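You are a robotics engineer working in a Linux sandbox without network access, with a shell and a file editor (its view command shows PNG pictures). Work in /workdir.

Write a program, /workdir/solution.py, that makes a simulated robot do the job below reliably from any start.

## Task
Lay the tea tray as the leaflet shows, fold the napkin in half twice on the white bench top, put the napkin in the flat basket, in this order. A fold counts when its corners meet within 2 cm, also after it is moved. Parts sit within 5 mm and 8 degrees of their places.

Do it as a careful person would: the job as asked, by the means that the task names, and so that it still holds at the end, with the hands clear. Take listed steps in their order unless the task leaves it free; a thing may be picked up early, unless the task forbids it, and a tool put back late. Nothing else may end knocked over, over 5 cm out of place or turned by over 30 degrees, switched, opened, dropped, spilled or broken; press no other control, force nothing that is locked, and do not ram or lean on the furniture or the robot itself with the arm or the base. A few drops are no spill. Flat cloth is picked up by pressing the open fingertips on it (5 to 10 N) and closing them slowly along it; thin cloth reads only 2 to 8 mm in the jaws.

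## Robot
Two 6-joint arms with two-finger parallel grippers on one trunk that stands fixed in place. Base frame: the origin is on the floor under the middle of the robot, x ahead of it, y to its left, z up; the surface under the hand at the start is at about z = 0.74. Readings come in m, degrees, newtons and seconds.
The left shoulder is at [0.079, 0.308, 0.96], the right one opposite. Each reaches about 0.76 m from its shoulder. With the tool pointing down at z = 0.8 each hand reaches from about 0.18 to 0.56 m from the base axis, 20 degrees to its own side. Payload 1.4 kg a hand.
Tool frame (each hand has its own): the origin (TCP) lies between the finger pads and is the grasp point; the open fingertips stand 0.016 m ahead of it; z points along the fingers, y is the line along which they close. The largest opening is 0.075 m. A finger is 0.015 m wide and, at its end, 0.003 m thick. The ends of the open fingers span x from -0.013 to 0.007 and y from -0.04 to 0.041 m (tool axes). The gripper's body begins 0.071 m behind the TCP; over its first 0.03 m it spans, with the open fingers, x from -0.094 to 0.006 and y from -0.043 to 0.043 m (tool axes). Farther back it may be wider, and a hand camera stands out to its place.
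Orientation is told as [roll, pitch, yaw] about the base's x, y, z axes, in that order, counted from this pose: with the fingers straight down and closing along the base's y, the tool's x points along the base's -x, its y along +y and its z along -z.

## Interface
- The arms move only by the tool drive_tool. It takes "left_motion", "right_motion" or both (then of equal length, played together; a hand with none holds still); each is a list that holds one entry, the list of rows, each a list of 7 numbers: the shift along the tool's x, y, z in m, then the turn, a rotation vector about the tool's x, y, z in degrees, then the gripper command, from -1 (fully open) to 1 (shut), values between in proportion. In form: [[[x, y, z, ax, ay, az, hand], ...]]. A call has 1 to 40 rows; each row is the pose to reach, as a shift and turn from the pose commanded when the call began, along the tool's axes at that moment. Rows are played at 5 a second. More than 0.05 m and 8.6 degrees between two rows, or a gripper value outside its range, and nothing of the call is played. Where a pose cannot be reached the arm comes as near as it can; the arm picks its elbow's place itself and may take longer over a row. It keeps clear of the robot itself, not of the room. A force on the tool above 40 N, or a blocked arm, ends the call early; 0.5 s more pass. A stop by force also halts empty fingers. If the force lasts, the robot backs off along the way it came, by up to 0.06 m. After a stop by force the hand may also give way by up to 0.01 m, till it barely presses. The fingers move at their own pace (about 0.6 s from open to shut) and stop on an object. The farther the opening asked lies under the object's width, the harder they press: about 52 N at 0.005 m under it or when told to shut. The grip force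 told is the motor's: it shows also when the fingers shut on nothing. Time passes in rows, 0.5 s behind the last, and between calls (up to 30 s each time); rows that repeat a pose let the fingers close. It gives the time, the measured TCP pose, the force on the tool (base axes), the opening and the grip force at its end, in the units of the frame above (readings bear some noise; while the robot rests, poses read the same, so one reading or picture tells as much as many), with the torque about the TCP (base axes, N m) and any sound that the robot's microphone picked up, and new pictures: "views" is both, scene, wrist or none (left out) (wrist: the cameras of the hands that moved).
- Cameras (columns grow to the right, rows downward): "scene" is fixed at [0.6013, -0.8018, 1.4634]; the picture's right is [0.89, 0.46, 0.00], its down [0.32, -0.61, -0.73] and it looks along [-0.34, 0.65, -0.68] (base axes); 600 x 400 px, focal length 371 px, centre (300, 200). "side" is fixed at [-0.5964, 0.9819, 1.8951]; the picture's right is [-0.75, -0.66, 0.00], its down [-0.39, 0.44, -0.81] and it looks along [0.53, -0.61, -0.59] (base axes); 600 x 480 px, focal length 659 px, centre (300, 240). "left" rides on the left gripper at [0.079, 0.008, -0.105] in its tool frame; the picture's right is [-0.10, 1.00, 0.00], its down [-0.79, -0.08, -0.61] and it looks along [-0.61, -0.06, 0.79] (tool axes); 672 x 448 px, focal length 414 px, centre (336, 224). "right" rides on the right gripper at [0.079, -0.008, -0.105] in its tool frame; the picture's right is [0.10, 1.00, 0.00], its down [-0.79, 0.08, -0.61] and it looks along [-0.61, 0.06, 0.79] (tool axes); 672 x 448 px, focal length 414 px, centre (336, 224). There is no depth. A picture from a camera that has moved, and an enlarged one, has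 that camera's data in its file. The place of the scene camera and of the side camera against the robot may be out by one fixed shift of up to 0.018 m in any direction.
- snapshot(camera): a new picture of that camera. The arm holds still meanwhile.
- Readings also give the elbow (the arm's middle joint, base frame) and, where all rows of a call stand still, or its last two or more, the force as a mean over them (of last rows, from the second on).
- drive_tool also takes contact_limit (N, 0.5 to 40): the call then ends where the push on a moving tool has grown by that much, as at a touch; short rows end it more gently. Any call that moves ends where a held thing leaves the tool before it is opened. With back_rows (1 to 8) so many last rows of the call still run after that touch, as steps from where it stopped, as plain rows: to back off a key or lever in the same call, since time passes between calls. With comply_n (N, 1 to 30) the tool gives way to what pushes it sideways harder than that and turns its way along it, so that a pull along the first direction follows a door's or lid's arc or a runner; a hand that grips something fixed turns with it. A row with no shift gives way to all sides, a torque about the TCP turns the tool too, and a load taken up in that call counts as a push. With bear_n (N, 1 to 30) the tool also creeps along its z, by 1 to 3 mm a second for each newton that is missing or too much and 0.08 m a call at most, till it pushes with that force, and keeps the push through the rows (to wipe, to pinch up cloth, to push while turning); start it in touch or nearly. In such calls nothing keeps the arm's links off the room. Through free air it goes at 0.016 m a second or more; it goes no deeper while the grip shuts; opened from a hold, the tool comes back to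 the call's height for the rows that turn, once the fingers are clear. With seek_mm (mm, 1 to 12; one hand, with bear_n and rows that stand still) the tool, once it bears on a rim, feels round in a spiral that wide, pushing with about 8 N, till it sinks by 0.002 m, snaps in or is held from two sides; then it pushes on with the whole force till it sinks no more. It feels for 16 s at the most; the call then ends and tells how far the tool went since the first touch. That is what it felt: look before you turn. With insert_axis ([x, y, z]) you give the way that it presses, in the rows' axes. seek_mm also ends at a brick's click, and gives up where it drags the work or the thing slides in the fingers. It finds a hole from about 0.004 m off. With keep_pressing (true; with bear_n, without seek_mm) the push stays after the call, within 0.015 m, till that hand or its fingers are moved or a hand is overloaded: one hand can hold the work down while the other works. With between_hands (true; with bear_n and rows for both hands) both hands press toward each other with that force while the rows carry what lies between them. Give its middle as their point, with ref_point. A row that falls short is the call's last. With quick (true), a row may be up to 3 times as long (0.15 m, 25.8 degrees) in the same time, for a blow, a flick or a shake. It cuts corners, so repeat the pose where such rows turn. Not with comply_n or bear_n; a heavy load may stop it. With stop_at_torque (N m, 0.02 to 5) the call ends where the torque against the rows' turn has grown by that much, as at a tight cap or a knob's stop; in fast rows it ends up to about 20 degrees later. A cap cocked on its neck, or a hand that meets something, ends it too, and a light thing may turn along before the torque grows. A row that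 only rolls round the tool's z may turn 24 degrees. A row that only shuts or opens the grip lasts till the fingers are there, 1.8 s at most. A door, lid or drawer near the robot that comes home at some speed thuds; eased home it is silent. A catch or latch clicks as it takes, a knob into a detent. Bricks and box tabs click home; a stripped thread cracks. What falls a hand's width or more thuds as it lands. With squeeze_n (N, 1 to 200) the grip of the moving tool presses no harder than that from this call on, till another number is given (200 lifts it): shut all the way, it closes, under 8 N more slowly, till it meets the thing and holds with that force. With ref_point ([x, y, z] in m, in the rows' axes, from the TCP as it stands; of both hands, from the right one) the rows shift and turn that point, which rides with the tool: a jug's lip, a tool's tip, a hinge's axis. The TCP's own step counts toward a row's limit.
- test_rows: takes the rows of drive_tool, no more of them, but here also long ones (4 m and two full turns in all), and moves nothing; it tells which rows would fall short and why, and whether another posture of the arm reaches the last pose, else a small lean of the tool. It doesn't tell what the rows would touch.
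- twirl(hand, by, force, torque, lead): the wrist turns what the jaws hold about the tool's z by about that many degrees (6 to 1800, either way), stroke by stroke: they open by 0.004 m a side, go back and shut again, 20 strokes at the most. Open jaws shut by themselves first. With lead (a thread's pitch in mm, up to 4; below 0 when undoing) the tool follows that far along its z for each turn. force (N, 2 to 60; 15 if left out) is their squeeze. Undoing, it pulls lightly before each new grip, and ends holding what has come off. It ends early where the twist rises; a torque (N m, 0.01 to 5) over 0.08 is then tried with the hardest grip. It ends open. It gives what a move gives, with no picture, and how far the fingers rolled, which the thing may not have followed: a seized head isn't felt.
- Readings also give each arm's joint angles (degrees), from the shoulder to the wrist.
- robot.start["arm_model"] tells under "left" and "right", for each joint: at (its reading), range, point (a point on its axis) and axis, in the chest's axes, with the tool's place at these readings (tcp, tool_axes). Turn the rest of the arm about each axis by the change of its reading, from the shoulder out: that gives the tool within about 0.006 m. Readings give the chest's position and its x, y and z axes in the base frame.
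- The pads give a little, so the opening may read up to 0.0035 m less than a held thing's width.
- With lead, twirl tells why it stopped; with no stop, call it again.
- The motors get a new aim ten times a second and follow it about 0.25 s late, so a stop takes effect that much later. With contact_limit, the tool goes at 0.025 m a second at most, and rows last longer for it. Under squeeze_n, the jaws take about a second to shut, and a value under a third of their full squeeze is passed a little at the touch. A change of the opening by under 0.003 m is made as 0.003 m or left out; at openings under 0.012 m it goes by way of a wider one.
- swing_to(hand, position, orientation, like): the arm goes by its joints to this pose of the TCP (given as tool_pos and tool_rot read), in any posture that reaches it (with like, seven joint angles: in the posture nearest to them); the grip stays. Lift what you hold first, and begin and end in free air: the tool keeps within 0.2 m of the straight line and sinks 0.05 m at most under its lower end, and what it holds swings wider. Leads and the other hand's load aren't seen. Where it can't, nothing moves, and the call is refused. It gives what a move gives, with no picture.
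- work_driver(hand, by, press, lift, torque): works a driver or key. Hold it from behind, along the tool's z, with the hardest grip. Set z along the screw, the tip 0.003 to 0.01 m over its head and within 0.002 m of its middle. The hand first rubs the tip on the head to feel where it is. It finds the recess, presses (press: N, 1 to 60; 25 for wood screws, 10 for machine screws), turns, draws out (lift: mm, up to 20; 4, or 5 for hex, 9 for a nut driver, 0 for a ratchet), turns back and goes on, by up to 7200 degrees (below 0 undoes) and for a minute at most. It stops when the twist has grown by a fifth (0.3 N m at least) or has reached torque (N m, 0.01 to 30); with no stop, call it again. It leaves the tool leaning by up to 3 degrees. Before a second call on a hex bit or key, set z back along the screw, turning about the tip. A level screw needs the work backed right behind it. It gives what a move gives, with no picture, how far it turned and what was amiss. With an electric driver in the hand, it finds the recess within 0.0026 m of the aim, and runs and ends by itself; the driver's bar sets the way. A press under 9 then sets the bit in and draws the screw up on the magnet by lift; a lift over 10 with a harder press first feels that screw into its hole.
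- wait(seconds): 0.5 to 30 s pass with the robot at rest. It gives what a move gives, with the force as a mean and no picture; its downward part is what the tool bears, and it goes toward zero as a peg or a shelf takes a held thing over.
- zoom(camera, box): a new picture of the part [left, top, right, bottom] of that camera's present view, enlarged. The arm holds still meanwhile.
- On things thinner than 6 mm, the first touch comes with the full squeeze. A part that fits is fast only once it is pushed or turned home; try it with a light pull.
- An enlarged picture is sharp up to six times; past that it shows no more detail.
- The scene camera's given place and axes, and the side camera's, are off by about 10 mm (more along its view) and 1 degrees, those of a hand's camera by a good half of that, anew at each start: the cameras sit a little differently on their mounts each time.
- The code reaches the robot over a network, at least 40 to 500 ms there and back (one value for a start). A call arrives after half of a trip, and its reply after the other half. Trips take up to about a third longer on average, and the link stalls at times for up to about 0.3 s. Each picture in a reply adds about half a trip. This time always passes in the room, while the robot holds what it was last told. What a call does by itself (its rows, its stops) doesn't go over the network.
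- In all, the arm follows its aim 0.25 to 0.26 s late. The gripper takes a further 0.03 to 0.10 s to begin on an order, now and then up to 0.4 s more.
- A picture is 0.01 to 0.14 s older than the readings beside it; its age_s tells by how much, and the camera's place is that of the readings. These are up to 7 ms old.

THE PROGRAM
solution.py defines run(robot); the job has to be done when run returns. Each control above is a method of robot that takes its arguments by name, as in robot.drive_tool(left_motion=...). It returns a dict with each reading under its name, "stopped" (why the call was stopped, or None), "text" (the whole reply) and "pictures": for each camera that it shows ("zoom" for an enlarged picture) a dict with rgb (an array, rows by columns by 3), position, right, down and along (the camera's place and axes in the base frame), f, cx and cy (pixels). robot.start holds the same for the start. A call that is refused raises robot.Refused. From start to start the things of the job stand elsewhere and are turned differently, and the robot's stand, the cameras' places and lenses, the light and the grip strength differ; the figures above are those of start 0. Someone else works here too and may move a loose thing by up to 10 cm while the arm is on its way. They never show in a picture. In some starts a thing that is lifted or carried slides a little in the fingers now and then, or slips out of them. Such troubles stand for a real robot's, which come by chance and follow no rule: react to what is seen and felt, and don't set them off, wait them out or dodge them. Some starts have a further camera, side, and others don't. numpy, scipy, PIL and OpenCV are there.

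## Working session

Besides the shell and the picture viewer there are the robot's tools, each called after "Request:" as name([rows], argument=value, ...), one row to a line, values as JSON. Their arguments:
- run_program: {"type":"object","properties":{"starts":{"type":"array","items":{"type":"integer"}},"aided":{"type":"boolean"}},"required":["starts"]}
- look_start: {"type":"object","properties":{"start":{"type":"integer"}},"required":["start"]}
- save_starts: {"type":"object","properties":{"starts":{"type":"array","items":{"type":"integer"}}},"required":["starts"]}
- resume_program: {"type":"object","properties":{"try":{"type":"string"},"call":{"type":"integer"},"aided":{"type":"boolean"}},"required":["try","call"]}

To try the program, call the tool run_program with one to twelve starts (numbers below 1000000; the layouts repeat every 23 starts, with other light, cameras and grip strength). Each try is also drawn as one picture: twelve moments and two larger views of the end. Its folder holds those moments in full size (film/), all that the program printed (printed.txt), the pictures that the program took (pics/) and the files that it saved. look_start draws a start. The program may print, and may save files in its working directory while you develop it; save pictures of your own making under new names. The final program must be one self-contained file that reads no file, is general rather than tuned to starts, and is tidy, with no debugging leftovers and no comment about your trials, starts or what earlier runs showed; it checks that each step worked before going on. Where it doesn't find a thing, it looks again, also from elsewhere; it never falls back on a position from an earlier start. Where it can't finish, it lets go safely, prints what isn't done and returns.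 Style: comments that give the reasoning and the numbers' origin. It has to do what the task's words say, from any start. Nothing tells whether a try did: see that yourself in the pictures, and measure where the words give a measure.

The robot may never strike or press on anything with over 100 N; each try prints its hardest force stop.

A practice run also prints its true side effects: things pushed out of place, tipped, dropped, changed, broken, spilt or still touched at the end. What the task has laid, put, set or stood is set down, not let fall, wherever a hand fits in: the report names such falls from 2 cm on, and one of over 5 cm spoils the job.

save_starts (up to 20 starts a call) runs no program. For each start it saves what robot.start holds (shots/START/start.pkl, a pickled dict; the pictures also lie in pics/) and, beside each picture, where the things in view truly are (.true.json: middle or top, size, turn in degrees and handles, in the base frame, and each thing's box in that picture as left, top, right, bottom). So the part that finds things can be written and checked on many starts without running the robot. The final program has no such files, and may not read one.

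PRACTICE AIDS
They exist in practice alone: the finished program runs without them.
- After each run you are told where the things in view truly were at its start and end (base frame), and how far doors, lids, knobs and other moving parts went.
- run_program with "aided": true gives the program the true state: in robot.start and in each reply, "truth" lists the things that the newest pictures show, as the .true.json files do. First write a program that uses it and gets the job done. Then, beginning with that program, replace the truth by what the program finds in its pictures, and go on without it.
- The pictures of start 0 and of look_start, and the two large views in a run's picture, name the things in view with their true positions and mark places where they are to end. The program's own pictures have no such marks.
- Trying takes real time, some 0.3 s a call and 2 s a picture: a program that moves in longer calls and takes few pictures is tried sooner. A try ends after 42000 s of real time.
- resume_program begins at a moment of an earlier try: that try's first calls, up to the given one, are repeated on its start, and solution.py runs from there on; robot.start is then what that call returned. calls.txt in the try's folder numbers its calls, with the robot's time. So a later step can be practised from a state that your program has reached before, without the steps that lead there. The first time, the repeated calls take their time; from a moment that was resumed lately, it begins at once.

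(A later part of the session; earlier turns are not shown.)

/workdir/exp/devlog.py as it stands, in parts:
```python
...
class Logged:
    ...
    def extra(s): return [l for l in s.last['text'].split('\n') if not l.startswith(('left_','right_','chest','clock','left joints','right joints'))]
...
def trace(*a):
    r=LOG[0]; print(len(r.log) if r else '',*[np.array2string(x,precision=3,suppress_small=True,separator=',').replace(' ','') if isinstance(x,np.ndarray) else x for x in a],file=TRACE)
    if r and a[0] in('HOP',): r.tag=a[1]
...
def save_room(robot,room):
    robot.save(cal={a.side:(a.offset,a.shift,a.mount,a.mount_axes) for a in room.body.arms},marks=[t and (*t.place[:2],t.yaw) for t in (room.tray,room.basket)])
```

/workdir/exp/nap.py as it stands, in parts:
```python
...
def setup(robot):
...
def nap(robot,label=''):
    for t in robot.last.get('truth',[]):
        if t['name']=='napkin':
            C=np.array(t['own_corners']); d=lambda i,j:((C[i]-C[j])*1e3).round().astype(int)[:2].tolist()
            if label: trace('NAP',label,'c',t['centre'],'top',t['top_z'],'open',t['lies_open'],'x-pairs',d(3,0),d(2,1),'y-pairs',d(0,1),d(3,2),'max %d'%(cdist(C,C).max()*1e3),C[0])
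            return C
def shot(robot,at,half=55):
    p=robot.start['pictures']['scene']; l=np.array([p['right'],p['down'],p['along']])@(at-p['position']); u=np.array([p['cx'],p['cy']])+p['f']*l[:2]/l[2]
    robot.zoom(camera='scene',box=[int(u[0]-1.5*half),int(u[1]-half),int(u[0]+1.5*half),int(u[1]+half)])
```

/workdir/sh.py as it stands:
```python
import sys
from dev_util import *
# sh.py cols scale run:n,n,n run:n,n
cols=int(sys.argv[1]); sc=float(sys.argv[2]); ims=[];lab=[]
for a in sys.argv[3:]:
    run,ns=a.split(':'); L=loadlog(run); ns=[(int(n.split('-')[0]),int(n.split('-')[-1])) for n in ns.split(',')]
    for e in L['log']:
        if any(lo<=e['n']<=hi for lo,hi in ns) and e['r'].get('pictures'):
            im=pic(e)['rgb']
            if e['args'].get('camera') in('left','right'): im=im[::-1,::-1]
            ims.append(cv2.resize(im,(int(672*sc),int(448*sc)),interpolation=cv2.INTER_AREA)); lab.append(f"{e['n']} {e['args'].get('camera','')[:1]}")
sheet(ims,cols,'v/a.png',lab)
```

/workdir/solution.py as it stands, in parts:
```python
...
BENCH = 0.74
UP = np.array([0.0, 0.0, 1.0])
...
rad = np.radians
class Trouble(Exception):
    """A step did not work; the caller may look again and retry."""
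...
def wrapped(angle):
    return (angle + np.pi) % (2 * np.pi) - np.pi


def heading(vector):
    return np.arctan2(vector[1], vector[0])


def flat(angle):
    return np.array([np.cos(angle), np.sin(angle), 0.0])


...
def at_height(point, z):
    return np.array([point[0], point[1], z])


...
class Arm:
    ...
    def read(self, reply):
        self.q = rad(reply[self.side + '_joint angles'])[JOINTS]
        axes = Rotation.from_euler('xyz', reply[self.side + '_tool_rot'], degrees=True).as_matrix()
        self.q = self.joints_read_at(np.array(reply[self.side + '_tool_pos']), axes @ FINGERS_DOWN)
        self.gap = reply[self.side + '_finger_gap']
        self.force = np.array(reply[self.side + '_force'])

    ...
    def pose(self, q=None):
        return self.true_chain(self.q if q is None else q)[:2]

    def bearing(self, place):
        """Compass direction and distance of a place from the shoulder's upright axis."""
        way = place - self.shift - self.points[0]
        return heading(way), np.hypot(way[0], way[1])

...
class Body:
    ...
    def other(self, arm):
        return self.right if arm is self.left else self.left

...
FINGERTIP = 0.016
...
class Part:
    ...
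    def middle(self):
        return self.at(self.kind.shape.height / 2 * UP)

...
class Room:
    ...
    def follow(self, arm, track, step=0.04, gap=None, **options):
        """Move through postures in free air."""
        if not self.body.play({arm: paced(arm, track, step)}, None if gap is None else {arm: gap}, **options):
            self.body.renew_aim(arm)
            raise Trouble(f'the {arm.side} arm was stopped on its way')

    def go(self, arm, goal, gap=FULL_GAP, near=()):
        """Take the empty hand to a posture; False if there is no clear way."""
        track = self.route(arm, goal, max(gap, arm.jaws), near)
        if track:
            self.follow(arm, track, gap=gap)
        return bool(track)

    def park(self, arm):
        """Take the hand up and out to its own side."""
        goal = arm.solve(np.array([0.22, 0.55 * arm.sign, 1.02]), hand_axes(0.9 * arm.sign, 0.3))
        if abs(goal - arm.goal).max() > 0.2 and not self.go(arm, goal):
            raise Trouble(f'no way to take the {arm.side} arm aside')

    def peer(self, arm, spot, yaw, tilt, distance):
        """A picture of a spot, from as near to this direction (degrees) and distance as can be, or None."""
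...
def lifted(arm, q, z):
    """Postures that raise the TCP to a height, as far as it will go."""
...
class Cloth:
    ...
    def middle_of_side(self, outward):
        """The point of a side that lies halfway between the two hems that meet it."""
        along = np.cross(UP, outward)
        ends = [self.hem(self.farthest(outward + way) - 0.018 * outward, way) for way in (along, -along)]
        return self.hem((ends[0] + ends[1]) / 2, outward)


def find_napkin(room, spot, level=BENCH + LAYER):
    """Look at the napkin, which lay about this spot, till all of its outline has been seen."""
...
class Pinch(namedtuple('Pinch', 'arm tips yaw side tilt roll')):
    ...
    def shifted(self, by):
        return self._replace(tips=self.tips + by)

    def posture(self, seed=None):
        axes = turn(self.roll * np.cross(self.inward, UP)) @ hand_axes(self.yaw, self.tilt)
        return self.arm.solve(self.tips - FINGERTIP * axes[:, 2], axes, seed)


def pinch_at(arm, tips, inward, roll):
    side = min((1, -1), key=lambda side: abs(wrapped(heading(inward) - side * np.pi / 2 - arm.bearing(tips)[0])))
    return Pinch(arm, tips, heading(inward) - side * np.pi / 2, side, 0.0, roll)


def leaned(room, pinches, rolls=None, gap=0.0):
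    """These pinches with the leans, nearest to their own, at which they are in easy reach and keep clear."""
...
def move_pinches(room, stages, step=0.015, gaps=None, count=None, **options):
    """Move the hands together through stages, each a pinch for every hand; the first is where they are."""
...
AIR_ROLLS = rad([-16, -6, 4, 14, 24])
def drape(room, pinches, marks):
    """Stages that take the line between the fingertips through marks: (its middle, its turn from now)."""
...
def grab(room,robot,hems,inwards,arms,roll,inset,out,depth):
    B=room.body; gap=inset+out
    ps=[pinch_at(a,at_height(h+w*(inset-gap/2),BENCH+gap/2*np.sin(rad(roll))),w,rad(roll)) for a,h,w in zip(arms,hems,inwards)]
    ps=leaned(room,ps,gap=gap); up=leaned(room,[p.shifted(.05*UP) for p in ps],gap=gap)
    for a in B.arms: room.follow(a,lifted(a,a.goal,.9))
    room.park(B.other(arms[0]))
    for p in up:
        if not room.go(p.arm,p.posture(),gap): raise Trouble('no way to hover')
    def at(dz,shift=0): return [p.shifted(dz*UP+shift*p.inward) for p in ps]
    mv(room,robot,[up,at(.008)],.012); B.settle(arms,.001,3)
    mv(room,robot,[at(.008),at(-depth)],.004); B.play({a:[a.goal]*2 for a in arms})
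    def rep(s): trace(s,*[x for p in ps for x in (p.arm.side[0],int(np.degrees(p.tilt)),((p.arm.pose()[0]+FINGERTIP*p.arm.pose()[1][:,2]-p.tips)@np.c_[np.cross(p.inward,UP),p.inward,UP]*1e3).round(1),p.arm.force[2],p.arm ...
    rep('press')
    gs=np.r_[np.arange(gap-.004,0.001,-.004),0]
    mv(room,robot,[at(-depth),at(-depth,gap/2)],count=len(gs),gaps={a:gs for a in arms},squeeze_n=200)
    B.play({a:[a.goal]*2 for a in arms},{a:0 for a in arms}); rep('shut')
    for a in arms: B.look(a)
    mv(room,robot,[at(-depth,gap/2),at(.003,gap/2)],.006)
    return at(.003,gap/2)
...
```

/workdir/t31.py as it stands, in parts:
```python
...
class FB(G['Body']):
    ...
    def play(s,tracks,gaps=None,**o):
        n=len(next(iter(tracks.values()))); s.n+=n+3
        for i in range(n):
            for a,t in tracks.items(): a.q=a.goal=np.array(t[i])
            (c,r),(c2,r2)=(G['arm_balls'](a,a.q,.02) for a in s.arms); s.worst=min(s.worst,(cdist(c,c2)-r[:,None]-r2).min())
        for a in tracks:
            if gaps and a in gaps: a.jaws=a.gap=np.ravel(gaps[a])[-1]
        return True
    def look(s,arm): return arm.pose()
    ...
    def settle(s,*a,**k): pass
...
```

View /workdir/v/a.png

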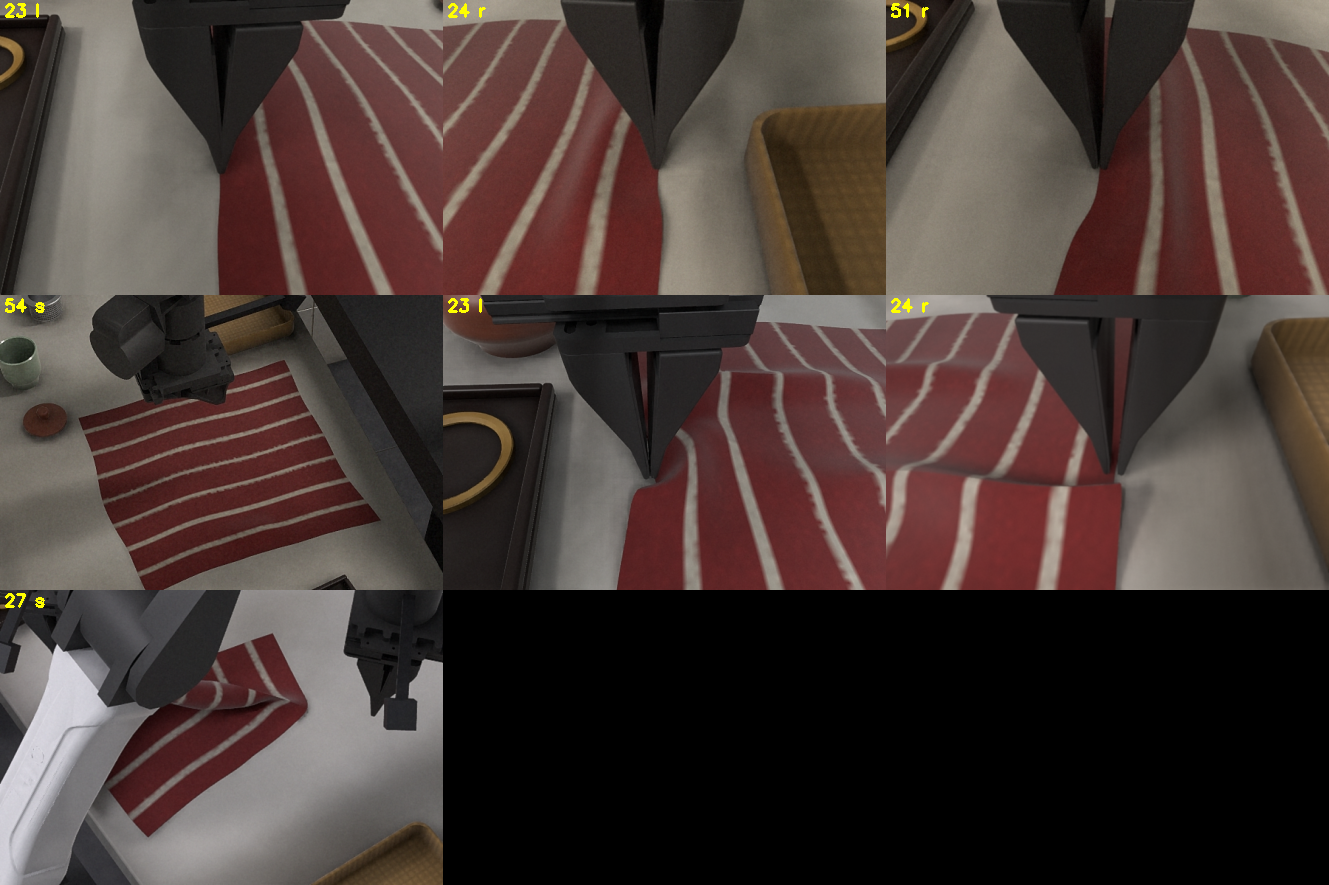

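```bash
cd /workdir && ls runs | tr '\n' ' '; for s in 0 3 16; do cut -c1-230 runs/010_start$s/printed.txt | grep '^V'; done; for d in runs/009*; do echo $d; cut -c1-230 $d/printed.txt | head -12; done
```

```text
003_start0 004_start0 005_start0 006_start1 007_start2 007_start3 007_start4 008_start1 008_start7 009_start0 009_start16 009_start3 010_start0 010_start16 010_start3 011_start3 012_start0 012_start11 012_start14 012_start15 012_start18 012_start19 012_start2 012_start20 012_start21 012_start6 012_start8 012_start9 013_start0 013_start19 013_start6 014_start100 014_start101 014_start102 014_start103 014_start104 014_start105 014_start106 014_start107 014_start108 014_start109 014_start111 014_start112 015_start100 015_start101 015_start102 015_start103 015_start104 015_start106 015_start107 015_start108 015_start109 015_start111 015_start112 015_start2 016_start104 016_start109 V15,30,0,0 press [0.6 0.8 0.7] [-0.6, -0.48, 6.42] shut [0.4 2.1 0.7] True 0.0069 lifted 0.0 moved [[0, -8], [1, -7], [0, -6], [-2, -5]]
V25,40,0,0 press [-1.5 -0.4  1. ] [-1.0, -0.58, 6.19] shut [-2.9  2.2  2.1] False 0.0138 lifted 0.0 moved [[0, -12], [2, -12], [-8, -14], [1, -15]]
V10,25,0,0 press [-1.6  0.9  0.6] [-1.11, -0.48, 6.88] shut [-1.5  2.7  0.5] True 0.0 lifted 0.0 moved [[-3, -10], [1, -9], [5, -3], [-4, -2]]
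V35,50,0,0 press [-0.5 -0.1  7. ] [-3.13, 0.11, 9.27] shut [5.3 4.2 6.9] True 0.0028 lifted 0.0018 moved [[-15, -34], [23, -28], [-52, -33], [-13, -39]]
V15,30,3,0 press [0.  0.4 0.7] [-0.78, -0.5, 6.02] shut [-1.6  6.2  2.3] False 0.0099 lifted 0.0 moved [[0, 1], [-3, 0], [-2, -1], [0, -1]]
V25,40,3,0 press [-0.5 -0.7  1.9] [-3.4, 0.67, 6.42] shut [3.1 1.  0.7] True 0.0018 lifted 0.0018 moved [[-4, -14], [44, -1], [-17, -6], [-4, -11]]
V15,30,3,1 press [3.1 1.9 0.9] [-2.79, -0.81, 5.39] shut [ 3.6 15.5  0.9] True 0.0019 lifted 0.0019 moved [[-6, -10], [10, -10], [-25, -13], [-6, -13]]
V25,40,3,1 press [5.6 1.9 1.7] [-1.67, -0.81, 2.78] shut [ 5.9 16.7  1. ] True 0.0011 lifted 0.0011 moved [[0, -1], [3, -3], [-26, -2], [-1, -7]]
V15,30,0,1 press [-0.6 -1.1  1.1] [-0.27, 0.38, 6.42] shut [-0.5  9.2  1.2] True 0.0 lifted 0.0 moved [[0, -6], [-1, -4], [5, -2], [-2, -1]]
V35,50,2,1 press [-0.6  0.2  0.7] [-2.41, -0.2, 5.21] shut [ 0.2 23.3  0.9] True 0.0019 lifted 0.0019 moved [[1, -6], [32, -7], [-15, 0], [3, -8]]
V10,25,4,1 press [-0.4  0.2 28.7] [1.72, 1.07, 19.21] shut [-0.7  1.  27.7] True 0.0 lifted 0.0 moved [[0, 0], [0, 0], [-2, 1], [0, 0]]
V20,30,3,-1 press [-1.3 -0.2  0.7] [-0.33, -1.37, 6.54] shut [ 0.2 -4.2  0.6] True 0.003 lifted 0.0015 moved [[-3, -12], [-17, -11], [1, -9], [-3, -8]]
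V55,50,0,0 press [-0.3 -0.   1.4] [-4.19, -2.06, 6.2] shut [1.4 2.1 1.3] True 0.002 lifted 0.002 moved [[-4, -32], [59, -25], [-49, -23], [-3, -31]]
V80,75,0,0 press [-1.1 -0.7  1.5] [-1.36, -0.76, 6.28] shut [-0.1 -0.4  1. ] True 0.002 lifted 0.002 moved [[5, -28], [32, -4], [-26, 13], [3, -58]]
V45,40,0,0 press [-0.5 -0.6  2.1] [-0.68, -0.82, 6.96] shut [-1.6 -4.   3.2] False 0.014 lifted 0.002 moved [[-20, -26], [-23, 37], [0, -8], [-9, -6]]
V65,60,0,1 press [-0.3  0.9  1.3] [0.65, -0.72, 4.54] shut [ 2.4 26.9  1.1] True 0.002 lifted 0.002 moved [[-14, 15], [-2, -6], [20, 66], [24, -15]]
V35,30,0,0 press [-0.   0.6  1.8] [-1.78, -0.64, 6.82] shut [ 1.5 -0.2  2.2] True 0.0023 lifted 0.002 moved [[-19, 4], [0, 0], [-17, -21], [8, -3]]
runs/009_start0
/workdir/runs/009_start0
left CAL [[1e-05, -0.00577, -0.00113, -0.05068, 0.00456, 0.04678], [-0.01273, 0.00132, -0.00322], [0.08627, 0.00395, -0.10847], [-0.50185, -0.53796, 1.60285]] [0.3 0.8 0.7 0.6]
right CAL [[-0.00559, 0.00109, 0.00048, -0.01519, -0.00521, 0.03945], [-0.00469, -0.00342, -0.00308], [0.0831, -0.00254, -0.1023], [-0.52849, -0.48219, 1.41511]] [0.5 0.8 1.1 0.8]
start {'centre': [0.384, -0.151, 0.74], 'top_z': 0.742, 'own_corners': [[0.229, 0.008, 0.742], [0.226, -0.295, 0.741], [0.53, -0.303, 0.741], [0.532, -0.001, 0.741]], 'lies_open': 1.0}
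A pressed [ 0.2353 -0.2723  0.753 ] [-0.7  0.3  9.3] ["right hand out of reach, approached as far as the arm can: row 5 (row 5: the arm would meet the robot's body; short by 0.0 m and 0.0 degrees)"]
A shut [ 0.2349 -0.2724  0.753 ] 0.026 [-2.4 -0.3  8.6] ["right hand out of reach, approached as far as the arm can: row 1 (row 1: the arm would meet the robot's body; short by 0.0 m and 0.0 degrees)"]
A lifted [ 0.2357 -0.2735  0.8128] 0.0
A {'centre': [0.381, -0.153, 0.74], 'top_z': 0.743, 'own_corners': [[0.224, 0.002, 0.742], [0.227, -0.293, 0.741], [0.527, -0.305, 0.741], [0.528, -0.002, 0.741]], 'lies_open': 1.0}
A released {'centre': [0.381, -0.153, 0.74], 'top_z': 0.743, 'own_corners': [[0.224, 0.002, 0.742], [0.227, -0.293, 0.741], [0.527, -0.305, 0.741], [0.528, -0.002, 0.741]], 'lies_open': 1.0}
B pressed [ 0.521  -0.2997  0.7526] [-8.5  0.8  6. ] []
B shut [ 0.537  -0.2985  0.7521] 0.0016 [-5.9  0.3  8.8] []
B lifted [ 0.5074 -0.2999  0.7881] 0.0016
runs/009_start16
/workdir/runs/009_start16
left CAL [[-2e-05, -0.00675, -0.00195, 0.03252, -0.02033, -0.0288], [0.00727, 0.00211, -0.00568], [0.07678, 0.00584, -0.10484], [-0.49204, -0.54096, 1.60245]] [0.3 1.  0.7 0.8]
right CAL [[-0.00199, 0.00313, 0.00022, 0.02335, 0.02072, -0.0119], [0.00057, 0.00304, -0.00235], [0.07636, -0.00896, -0.09787], [-0.52944, -0.48196, 1.40851]] [0.7 0.7 0.8]
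start {'centre': [0.384, -0.051, 0.74], 'top_z': 0.742, 'own_corners': [[0.229, 0.108, 0.742], [0.226, -0.195, 0.741], [0.53, -0.203, 0.741], [0.532, 0.099, 0.741]], 'lies_open': 1.0}
A pressed [ 0.2381 -0.1721  0.7548] [0.4 0.  2.5] ["right hand out of reach, approached as far as the arm can: row 3 (row 3: the arm would meet the robot's body; short by 0.0 m and 0.0 degrees)"]
A shut [ 0.238  -0.1722  0.7548] 0.0261 [ 0.9 -0.8  3.4] ["right hand out of reach, approached as far as the arm can: row 1 (row 1: the arm would meet the robot's body; short by 0.0 m and 0.0 degrees)"]
A lifted [ 0.2369 -0.1733  0.8145] 0.0
A {'centre': [0.383, -0.052, 0.74], 'top_z': 0.743, 'own_corners': [[0.226, 0.104, 0.742], [0.227, -0.193, 0.741], [0.529, -0.204, 0.741], [0.53, 0.099, 0.741]], 'lies_open': 1.0}
A released {'centre': [0.383, -0.052, 0.74], 'top_z': 0.743, 'own_corners': [[0.226, 0.104, 0.742], [0.227, -0.193, 0.741], [0.529, -0.204, 0.741], [0.53, 0.099, 0.741]], 'lies_open': 1.0}
B pressed [ 0.5229 -0.1983  0.7539] [-5.  -0.9  6.1] []
B shut [ 0.534  -0.195   0.7555] 0.0117 [7.  1.2 0.9] ['stopped in row 7 (right hand): the held thing left the tool; the commanded pose is now the measured one']
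B lifted [ 0.5162 -0.1987  0.8117] 0.0
runs/009_start3
/workdir/runs/009_start3
left CAL [[-1e-05, -0.00459, -0.00168, 0.01003, -0.02028, -0.00588], [0.00194, 0.00312, -0.00399], [0.08384, 0.00927, -0.1067], [-0.50049, -0.54453, 1.60695]] [0.3 0.8 0.8 0.9]
right CAL [[-0.00367, 0.0028, 0.00045, -0.04888, 0.01358, -0.02339], [-0.01618, 0.00434, -0.00062], [0.08125, -0.00876, -0.10584], [-0.53076, -0.47506, 1.41354]] [0.6 0.8 0.8]
start {'centre': [0.384, -0.051, 0.74], 'top_z': 0.742, 'own_corners': [[0.229, 0.108, 0.742], [0.226, -0.195, 0.741], [0.53, -0.203, 0.741], [0.532, 0.099, 0.741]], 'lies_open': 1.0}
A pressed [ 0.2389 -0.172   0.7538] [-2.1 -1.1  8.6] []
A shut [ 0.2391 -0.1732  0.7539] 0.0251 [-0.4 -1.  11.3] ["right hand out of reach, approached as far as the arm can: row 1 (row 1: the arm would meet the robot's body; short by 0.0 m and 0.0 degrees)"]
A lifted [ 0.2348 -0.1741  0.8091] 0.0
A {'centre': [0.383, -0.051, 0.74], 'top_z': 0.743, 'own_corners': [[0.228, 0.107, 0.742], [0.228, -0.186, 0.742], [0.527, -0.204, 0.741], [0.532, 0.098, 0.741]], 'lies_open': 1.0}
A released {'centre': [0.383, -0.051, 0.74], 'top_z': 0.743, 'own_corners': [[0.228, 0.107, 0.742], [0.228, -0.186, 0.742], [0.527, -0.204, 0.741], [0.532, 0.098, 0.741]], 'lies_open': 1.0}
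B pressed [ 0.522  -0.198   0.7531] [-6.8 -0.8  5.9] []
B shut [ 0.5381 -0.1929  0.7529] 0.0015 [-4.3 -0.5  9.7] []
B lifted [ 0.5059 -0.2016  0.7879] 0.0015
```

```bash
cd /workdir && python3 sh.py 2 1.0 016_start109:23-24,27,32-34
```

```text
(no output)
```

View /workdir/v/a.png

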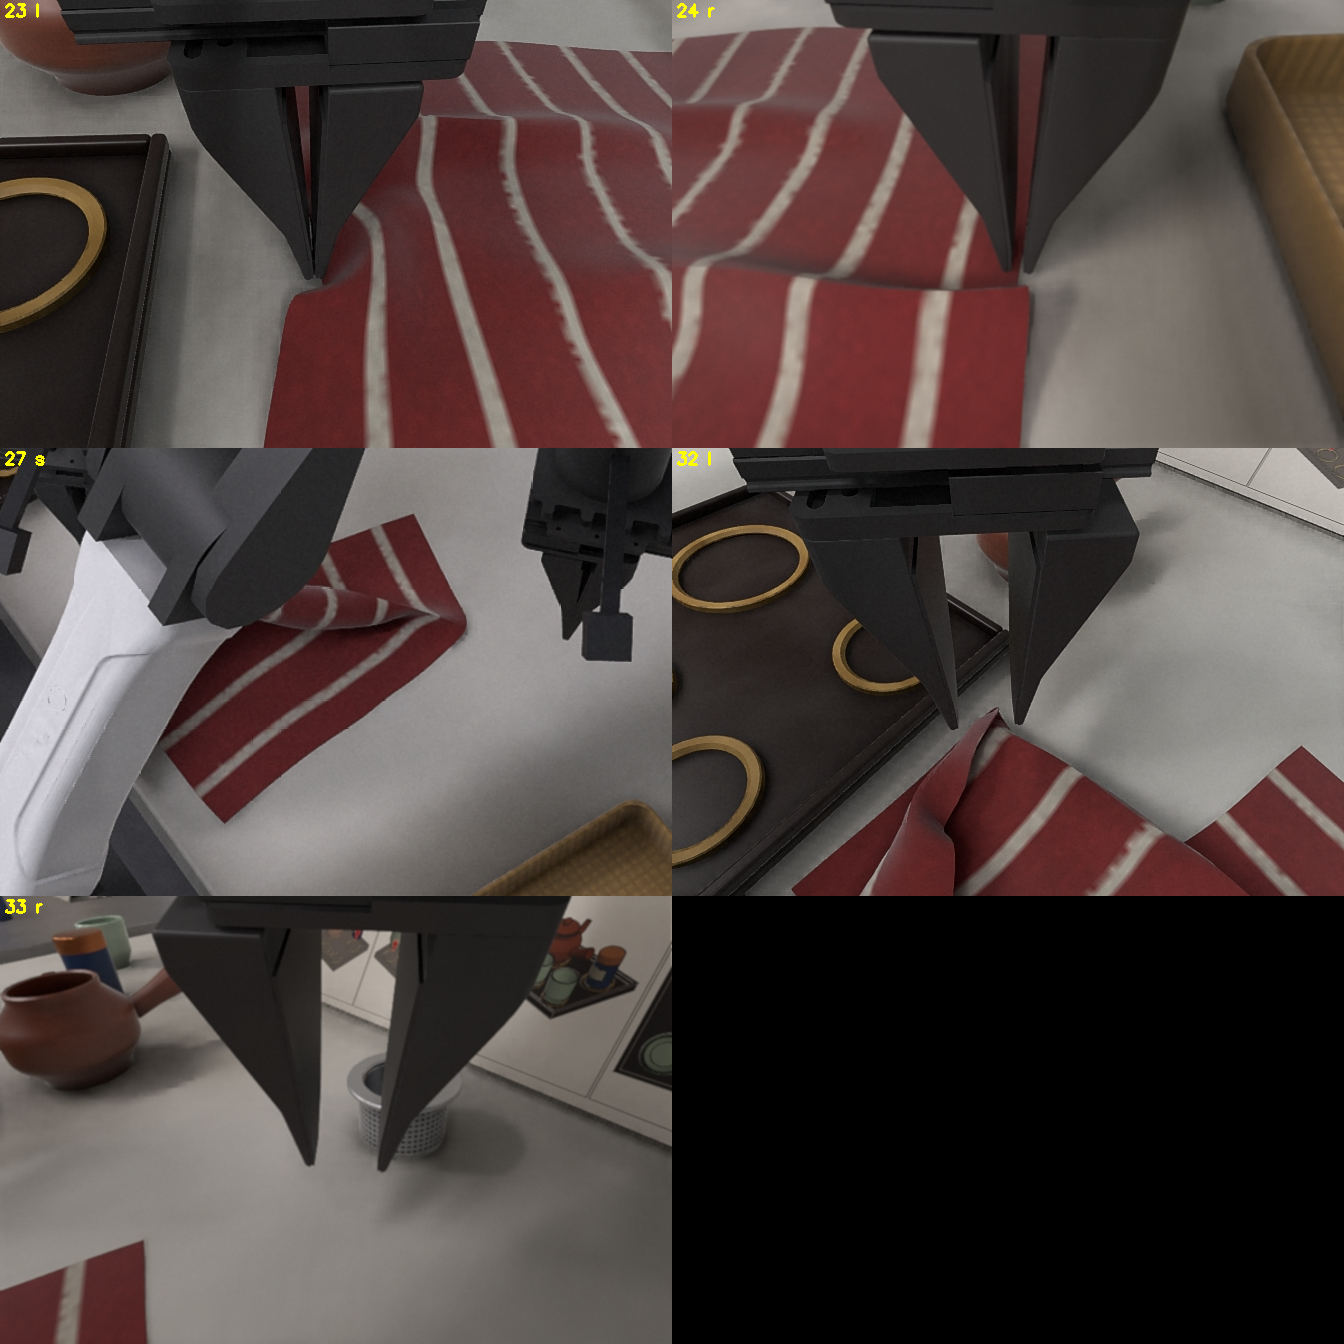

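```bash
cd /workdir && cat > exp/h.py <<'EOF'
def mv(room,robot,stages,*a,**k):
    ok=move_pinches(room,stages,*a,**k)
    if not ok: trace('stopped',[t[:60] for t in robot.extra()])
    return ok
def tips_of(arm):
    p,r=arm.pose(); return p+FINGERTIP*r[:,2]
def grab(room,robot,hems,inwards,arms,roll,inset,out,depth):
    B=room.body; inset/=1e3; out/=1e3; depth/=1e3; gap=inset+out
    ps=[pinch_at(a,at_height(h+w*(inset-gap/2),BENCH+.001),w,rad(roll)) for a,h,w in zip(arms,hems,inwards)]
    ps=leaned(room,ps,gap=gap); up=leaned(room,[p.shifted(.05*UP) for p in ps],gap=gap)
    for a in B.arms: room.follow(a,lifted(a,a.goal,.9))
    room.park(B.other(arms[0]))
    for p in up:
        if not room.go(p.arm,p.posture(),gap): raise Trouble('no way to hover')
    def at(dz,shift=0): return [p.shifted(dz*UP+shift*p.inward) for p in ps]
    def rep(s): trace(s,*[x for p in ps for x in (p.arm.side[0],int(np.degrees(p.tilt)),((tips_of(p.arm)-p.tips)@np.c_[np.cross(p.inward,UP),p.inward,UP]*1e3).round(1),p.arm.force[2],p.arm.gap)])
    mv(room,robot,[up,at(.012)],.012); B.settle(arms,.001,3)
    mv(room,robot,[at(.012),at(-depth),at(-depth)],.004); rep('press')
    before=at(-depth); ps=[p._replace(tips=at_height(p.tips,tips_of(p.arm)[2])) for p in ps]
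    mv(room,robot,[before,at(-depth),at(-depth)],.004)
    now=gap
    for _ in range(4):
        gs=np.r_[np.arange(now-.004,0.001,-.004),0]
        if mv(room,robot,[at(-depth,(gap-now)/2),at(-depth,gap/2)],count=len(gs),gaps={a:gs for a in arms},squeeze_n=200): break
        now=max(a.gap for a in arms); rep('halt')
    B.play({a:[a.goal]*2 for a in arms},{a:0 for a in arms}); rep('shut')
    for a in arms: B.look(a)
    mv(room,robot,[at(-depth,gap/2),at(.003,gap/2),at(.02,gap/2)],.006); trace('up',[a.gap for a in arms])
    if min(a.gap for a in arms)<.0005: raise Trouble('missed')
    return at(.02,gap/2)
def letgo(room,robot,ps,spread=0):
    B=room.body; arms=[p.arm for p in ps]; trace('held',[a.gap for a in arms]); gap=.02
    if spread:
        gap=spread/1e3; low=[p._replace(tips=at_height(p.tips,BENCH-.001)) for p in ps]; low=leaned(room,low,rad([0,4]),gap); mv(room,robot,[ps,low],.004)
        ps=[p.shifted(-gap/2*p.inward) for p in low]; gs=np.arange(.008,gap+.001,.004); mv(room,robot,[low,ps],count=len(gs),gaps={a:gs for a in arms}); trace('spread',[(a.force[2],round(tips_of(a)[2],4)) for a in arms])
    B.play({a:[a.goal]*3 for a in arms},{a:gap for a in arms})
    mv(room,robot,[ps,leaned(room,[p.shifted(.05*UP) for p in ps],AIR_ROLLS,gap)],.012)
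def side_toward(thing,w): return max((s*thing.axes[:,i] for s in(1,-1) for i in(0,1)),key=lambda v:v@w)
def halve(room,robot,cloth,left,way,end,roll,inset,out,depth,drag,spread):
    B=room.body; left=side_toward(cloth,left); sides=[left,-left]; drag/=1e3
    ps=grab(room,robot,[cloth.middle_of_side(s) for s in sides],[-s for s in sides],B.arms,roll,inset,out,depth)
    m=at_height(np.mean([p.tips for p in ps],axis=0),BENCH); ang=wrapped(way+np.pi/2-heading(ps[0].tips-ps[1].tips)); w=flat(way)
    st=drape(room,ps,[(m+.17*UP,0),(at_height(end-(.165+drag)*w,BENCH+.173),ang)]); mv(room,robot,st); shot(robot,end-.17*w+.08*UP); nap(robot,'hanging')
    st=drape(room,st[-1],[(at_height(end,BENCH+.010),0)]); mv(room,robot,st); nap(robot,'laid')
    letgo(room,robot,st[-1],spread)
    return end-.075*w
def flap(room,robot,cloth,way,roll,inset,out,depth,spread):
    B=room.body; way=side_toward(cloth,way); hem,far=cloth.middle_of_side(-way),cloth.middle_of_side(way); arm=min(B.arms,key=lambda a:max(a.bearing(h)[1] for h in(hem,far)))
    ps=grab(room,robot,[hem],[way],[arm],roll,inset,out,depth); g=at_height(ps[0].tips,BENCH); end=far-way*inset*.7e-3
    st=drape(room,ps,[(g+(end-g)*t+h*UP,0) for t,h in((.1,.06),(.3,.10),(.5,.115))]); mv(room,robot,st); shot(robot,(g+end)/2+.05*UP)
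    st=drape(room,st[-1],[(g+(end-g)*t+h*UP,0) for t,h in((.7,.10),(.9,.06),(1,.012))]); mv(room,robot,st); letgo(room,robot,st[-1])
    return end-.07*way
def basket(room,robot,cloth,side,roll,inset,out,depth):
    B=room.body; side=side_toward(cloth,side)
    ps=grab(room,robot,[cloth.middle_of_side(side)],[-side],[B.right],roll,inset,out,depth); g=at_height(ps[0].tips,BENCH)
    way=side_toward(room.basket,np.array([0,-1,0])); b=room.basket.place; ang=wrapped(heading(way)+np.pi/2-ps[0].yaw)
    st=drape(room,ps,[(g+.06*UP-.02*side,0),(g+.17*UP-.05*side,0),(b-.12*way+.19*UP,ang)]); mv(room,robot,st,.02); shot(robot,b-.12*way+.1*UP); nap(robot,'hanging')
    st=drape(room,st[-1],[(b+.052*way+.02*UP,0)]); mv(room,robot,st); letgo(room,robot,st[-1])
def top(room,robot,at):
    t=robot.tag; robot.tag='top'; arm=min(room.body.arms,key=lambda a:a.bearing(at)[1]); room.peer(arm,at,0,0,.36); robot.tag=t
def run(robot):
    robot,room,n=setup(robot); B=room.body; room.parts=[]
    #        f1: roll inset out depth drag spread | f2: kind roll inset out spread | b: roll inset out
    V={'100':(1,35,5,8,20,0,'c',2,35,5,0,3,40,0),'101':(0,40,-5,8,20,36,'c',0,42,-7,36,0,45,-8),'102':(2,35,10,8,20,36,'c',5,35,8,0,9,35,10),
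       '103':(1,45,0,8,20,0,'c',1,45,0,0,0,50,-5),'104':(2,30,5,8,20,0,'f',4,35,5,0,6,35,5),'106':(0,45,-5,8,0,40,'c',0,45,-8,40,0,50,-10),
       '107':(1.5,35,5,8,0,36,'f',0,42,-7,0,0,45,-8),'108':(3,30,8,10,20,0,'c',6,32,8,0,12,32,10),'109':(1,40,0,8,20,40,'c',3,40,3,40,5,40,5),
       '111':(0,35,0,8,20,0,'c',0,37,-3,0,0,40,-5),'112':(2,40,5,8,20,40,'c',4,40,8,40,8,40,10),'2':(1,30,0,8,20,0,'c',2,32,0,0,4,35,0)}[n]
    try:
        C=nap(robot,'start'); robot.tag='f1'; cloth=find_napkin(room,at_height(C.mean(0),BENCH)); cy=cloth.middle[1]; th=rad(45 if cy<0.01 else -45)*(V[6]=='c')
        at=halve(room,robot,cloth,np.array([0,1.,0]),th,np.array([.41,cy,BENCH])+.076*flat(th)*(V[6]=='c')+.05*flat(0)*(V[6]=='f'),*V[:6]); nap(robot,'FOLD1')
        robot.tag='f2'; cloth=find_napkin(room,at); trace('size',cloth.size,cloth.middle); way=flat(0)
        if V[6]=='c': at=halve(room,robot,cloth,flat(th)*np.sign(th),0,np.array([.45,np.clip(-.05,cy-.05,cy+.05),BENCH]),*V[7:10],8,5,V[10])
        else: at=flap(room,robot,cloth,np.array([0,-1,0]),*V[7:10],8,V[10]); way=np.array([0,1,0])
        nap(robot,'FOLD2'); robot.tag='b'; cloth=find_napkin(room,at); trace('size',cloth.size,cloth.middle)
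        basket(room,robot,cloth,way,*V[11:14],8); nap(robot,'BASKET')
        room.peer(B.right,room.basket.place,30,0,.3)
    except Trouble as e: print('GAVE UP',robot.tag,e); trace('GAVE UP',e)
    except Exception:
        import traceback; trace(traceback.format_exc()); print('CRASH')
    finally: save_room(robot,room)
EOF
cat src/*.py exp/devlog.py exp/cals.py exp/nap.py exp/h.py > solution.py; cat t31.py; cat fake.py
```

```text
# dry run of the napkin experiment with a kinematic stand-in
import sys,os; from fake import *
src=open('solution.py').read().replace("open('trace.txt','w',buffering=1)","open('/dev/null' if len(sys.argv)<3 else '/dev/stdout','w',buffering=1)")
G={}; exec(src,G)
class FB(G['Body']):
    def __init__(s,r): s.left,s.right=s.arms=G['Arm'](r.start,'left'),G['Arm'](r.start,'right'); s.n=0; s.worst=1
    def play(s,tracks,gaps=None,**o):
        n=len(next(iter(tracks.values()))); s.n+=n+3
        for i in range(n):
            for a,t in tracks.items(): a.q=a.goal=np.array(t[i])
            (c,r),(c2,r2)=(G['arm_balls'](a,a.q,.02) for a in s.arms); s.worst=min(s.worst,(cdist(c,c2)-r[:,None]-r2).min())
        for a in tracks:
            if gaps and a in gaps: a.jaws=a.gap=np.ravel(gaps[a])[-1]
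        return True
    def look(s,arm): return arm.pose()
    def renew_aim(s,arm): pass
    def settle(s,*a,**k): pass
G['Body']=FB; G['shot']=lambda *a:None; G['save_room']=lambda r,room: print(' rows',room.body.n,'arms apart',round(room.body.worst,3))
def fake_find(room,spot,level=0):
    k=fake_find.k; fake_find.k+=1; c=G['Cloth'].__new__(G['Cloth']); h=np.array([(.152,.152),(.078,.15),(.078,.078)][k]); t=np.linspace(-1,1,100)
    sq=np.vstack([np.c_[t,0*t+s][:,::w] for s in(-1,1) for w in(-1,1)])*h; c.middle=at_height(spot,BENCH); c.axes=about_z((k==1)*(abs(spot[0]-.41)<.003 and abs(spot[0]-.385)>.003)*rad(45 if spot[1]<.01 else -45)); c.size=2*h; c.outline=np.insert(sq@c.axes[:2,:2].T+spot[:2],2,BENCH,axis=1); return c
G['find_napkin']=fake_find
for n in (sys.argv[1].split(',')):
    class R: start=dict(load(int(n)%23),truth=truth(int(n)%23)); Refused=Exception
    fake_find.k=0; G['os'].getcwd=lambda:'start'+n; print(n,end=' '); G['run'](R)
"""kinematic stand-in for the robot, to test planning offline"""
from dev_util import *
from lib import *
import time
class FakeBody(Body):
    def __init__(s,start):
        s.left,s.right=s.arms=Arm(start,'left'),Arm(start,'right'); s.n=0
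    def play(s,tracks,gaps=None,**o):
        for a,t in tracks.items():
            s.n+=len(t); a.q=a.goal=np.array(t[-1]); 
            if gaps and a in gaps: a.jaws=a.gap=np.ravel(gaps[a])[-1]
        return True
    def look(s,arm): return arm.pose()
    def renew_aim(s,arm): pass
    def settle(s,*a,**k): pass
if __name__=='__main__':
  for n in (0,6,11,17):
    B=FakeBody(load(n)); room=Room(B); T={t['name']:t for t in truth(n)}; t0=time.time()
    def sh(vs): print(' '.join('-' if v is None else '(%.2f %.2f %.2f|%d %d)'%(*v[0],np.degrees(heading(v[1][:,1]))-90,np.degrees(np.arccos(-v[1][2,2]))) for v in vs),B.n,round(time.time()-t0,1))
    for arm,nm in ((B.left,'tea tray'),(B.right,'flat basket')):
        room.park(B.other(arm))
        if n==0: sh(overview(room,arm,OVERVIEW))
        sh([room.peer(arm,np.array(T[nm]['centre']),*l) for l in ROUND_LOOKS])
    sh([room.peer(arm,np.array(T['tea tray']['centre']),*l) for l in SIDE_LOOKS])
```

```bash
cd /workdir && sed -i 's/a.jaws=a.gap=np.ravel(gaps\[a\])\[-1\]/a.jaws=np.ravel(gaps[a])[-1]; a.gap=max(a.jaws,.002)/' t31.py && time python3 t31.py 100,101,102,103,104,106,107,108,109,111,112,2
```

```text
100  rows 520 arms apart -0.003
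101 GAVE UP f2 the hands do not reach the napkin there
 rows 343 arms apart -0.011
102  rows 542 arms apart -0.029
103  rows 531 arms apart -0.013
104  rows 422 arms apart 0.112
106 GAVE UP f2 the hands do not reach the napkin there
 rows 180 arms apart 0.059
107  rows 480 arms apart 0.101
108 GAVE UP f1 the hands do not reach the napkin there
 rows 0 arms apart 1
109 GAVE UP f2 the hands do not reach the napkin there
 rows 340 arms apart -0.003
111  rows 523 arms apart -0.002
112 GAVE UP f2 the hands do not reach the napkin there
 rows 352 arms apart -0.0
2  rows 529 arms apart 0.011
real	0m56.368s
user	0m53.361s
sys	0m0.190s
```

```bash
cd /workdir && python3 - <<'EOF'
s=open('exp/h.py').read()
s=s.replace("def grab(room,robot,hems,inwards,arms,roll,inset,out,depth):","def grab(room,robot,hems,inwards,arms,roll,inset,out,depth,stay=1):")
s=s.replace("p.shifted(dz*UP+shift*p.inward) for p in ps]\n    def rep","p.shifted(dz*UP+stay*shift*p.inward) for p in ps]\n    def rep")
s=s.replace("def basket(","""def middle(room,robot,cloth,way,gap,drag):
    B=room.body; way=side_toward(cloth,way); c=(cloth.middle_of_side(-way)+cloth.middle_of_side(way))/2; arm=B.right if c[1]<0 else B.left
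    ps=grab(room,robot,[c],[way],[arm],0,gap/2,gap/2,8,0); g=at_height(ps[0].tips,BENCH); end=g+.075*way
    st=drape(room,ps,[(g+.16*UP,0),(end-(.16+drag/1e3)*way+.16*UP,0)]); mv(room,robot,st); shot(robot,g-.09*way+.08*UP); nap(robot,'hanging')
    st=drape(room,st[-1],[(end+.012*UP,0)]); mv(room,robot,st); letgo(room,robot,st[-1])
    return g
def basket(""")
a=s.index("    V={"); b=s.index("    try:\n        C=nap")
s=s[:a]+"""    V={'100':(1,35,5,8,20,0,'c',2,28,5,0,3,40,0),'101':(0,40,-5,8,20,36,'f',0,42,-7,0,0,45,-8),'102':(2,35,10,8,20,36,'m',0,40,10,0,9,35,10),
       '103':(1,45,0,8,20,0,'m',0,60,10,0,0,50,-5),'104':(2,30,5,8,20,0,'f',4,35,5,0,6,35,5),'106':(0,45,-5,8,0,40,'f',0,55,-8,0,0,50,-10),
       '107':(1.5,35,5,8,0,36,'f',2,40,0,40,0,45,-8),'108':(3,30,3,10,20,0,'c',6,28,6,0,12,32,10),'109':(1,40,0,8,20,40,'f',6,32,8,0,5,40,5),
       '111':(0,35,0,8,20,0,'c',0,30,-2,0,0,40,-5),'112':(2,40,5,8,20,40,'m',0,50,30,0,8,40,10),'2':(1,30,0,8,20,0,'c',4,28,3,0,4,35,0)}[n]
"""+s[b:]
s=s.replace("+.05*flat(0)*(V[6]=='f')","+.06*flat(0)*(V[6]!='c')")
s=s.replace("        else: at=flap(","        elif V[6]=='m': at=middle(room,robot,cloth,np.array([0,-1,0]),V[8],V[9]); way=np.array([0,-1,0])\n        else: at=flap(")
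s=s.replace("mv(room,robot,st); letgo(room,robot,st[-1])\n    return end-.07*way","mv(room,robot,st); letgo(room,robot,st[-1],spread)\n    return end-.07*way")
open('exp/h.py','w').write(s)
EOF
cat src/*.py exp/devlog.py exp/cals.py exp/nap.py exp/h.py > solution.py; sed -i 's/abs(spot\[0\]-.41)<.003 and abs(spot\[0\]-.385)>.003/abs(spot[0]-.41)<.003/' t31.py; python3 t31.py 100,101,102,103,104,106,107,108,109,111,112,2
```

```text
100  rows 518 arms apart 0.009
101  rows 444 arms apart 0.084
102  rows 486 arms apart 0.099
103  rows 481 arms apart 0.069
104  rows 422 arms apart 0.112
106  rows 441 arms apart 0.059
107  rows 499 arms apart 0.103
108  rows 525 arms apart -0.003
109  rows 443 arms apart 0.091
111  rows 521 arms apart 0.008
112  rows 466 arms apart 0.106
2  rows 527 arms apart -0.016
```

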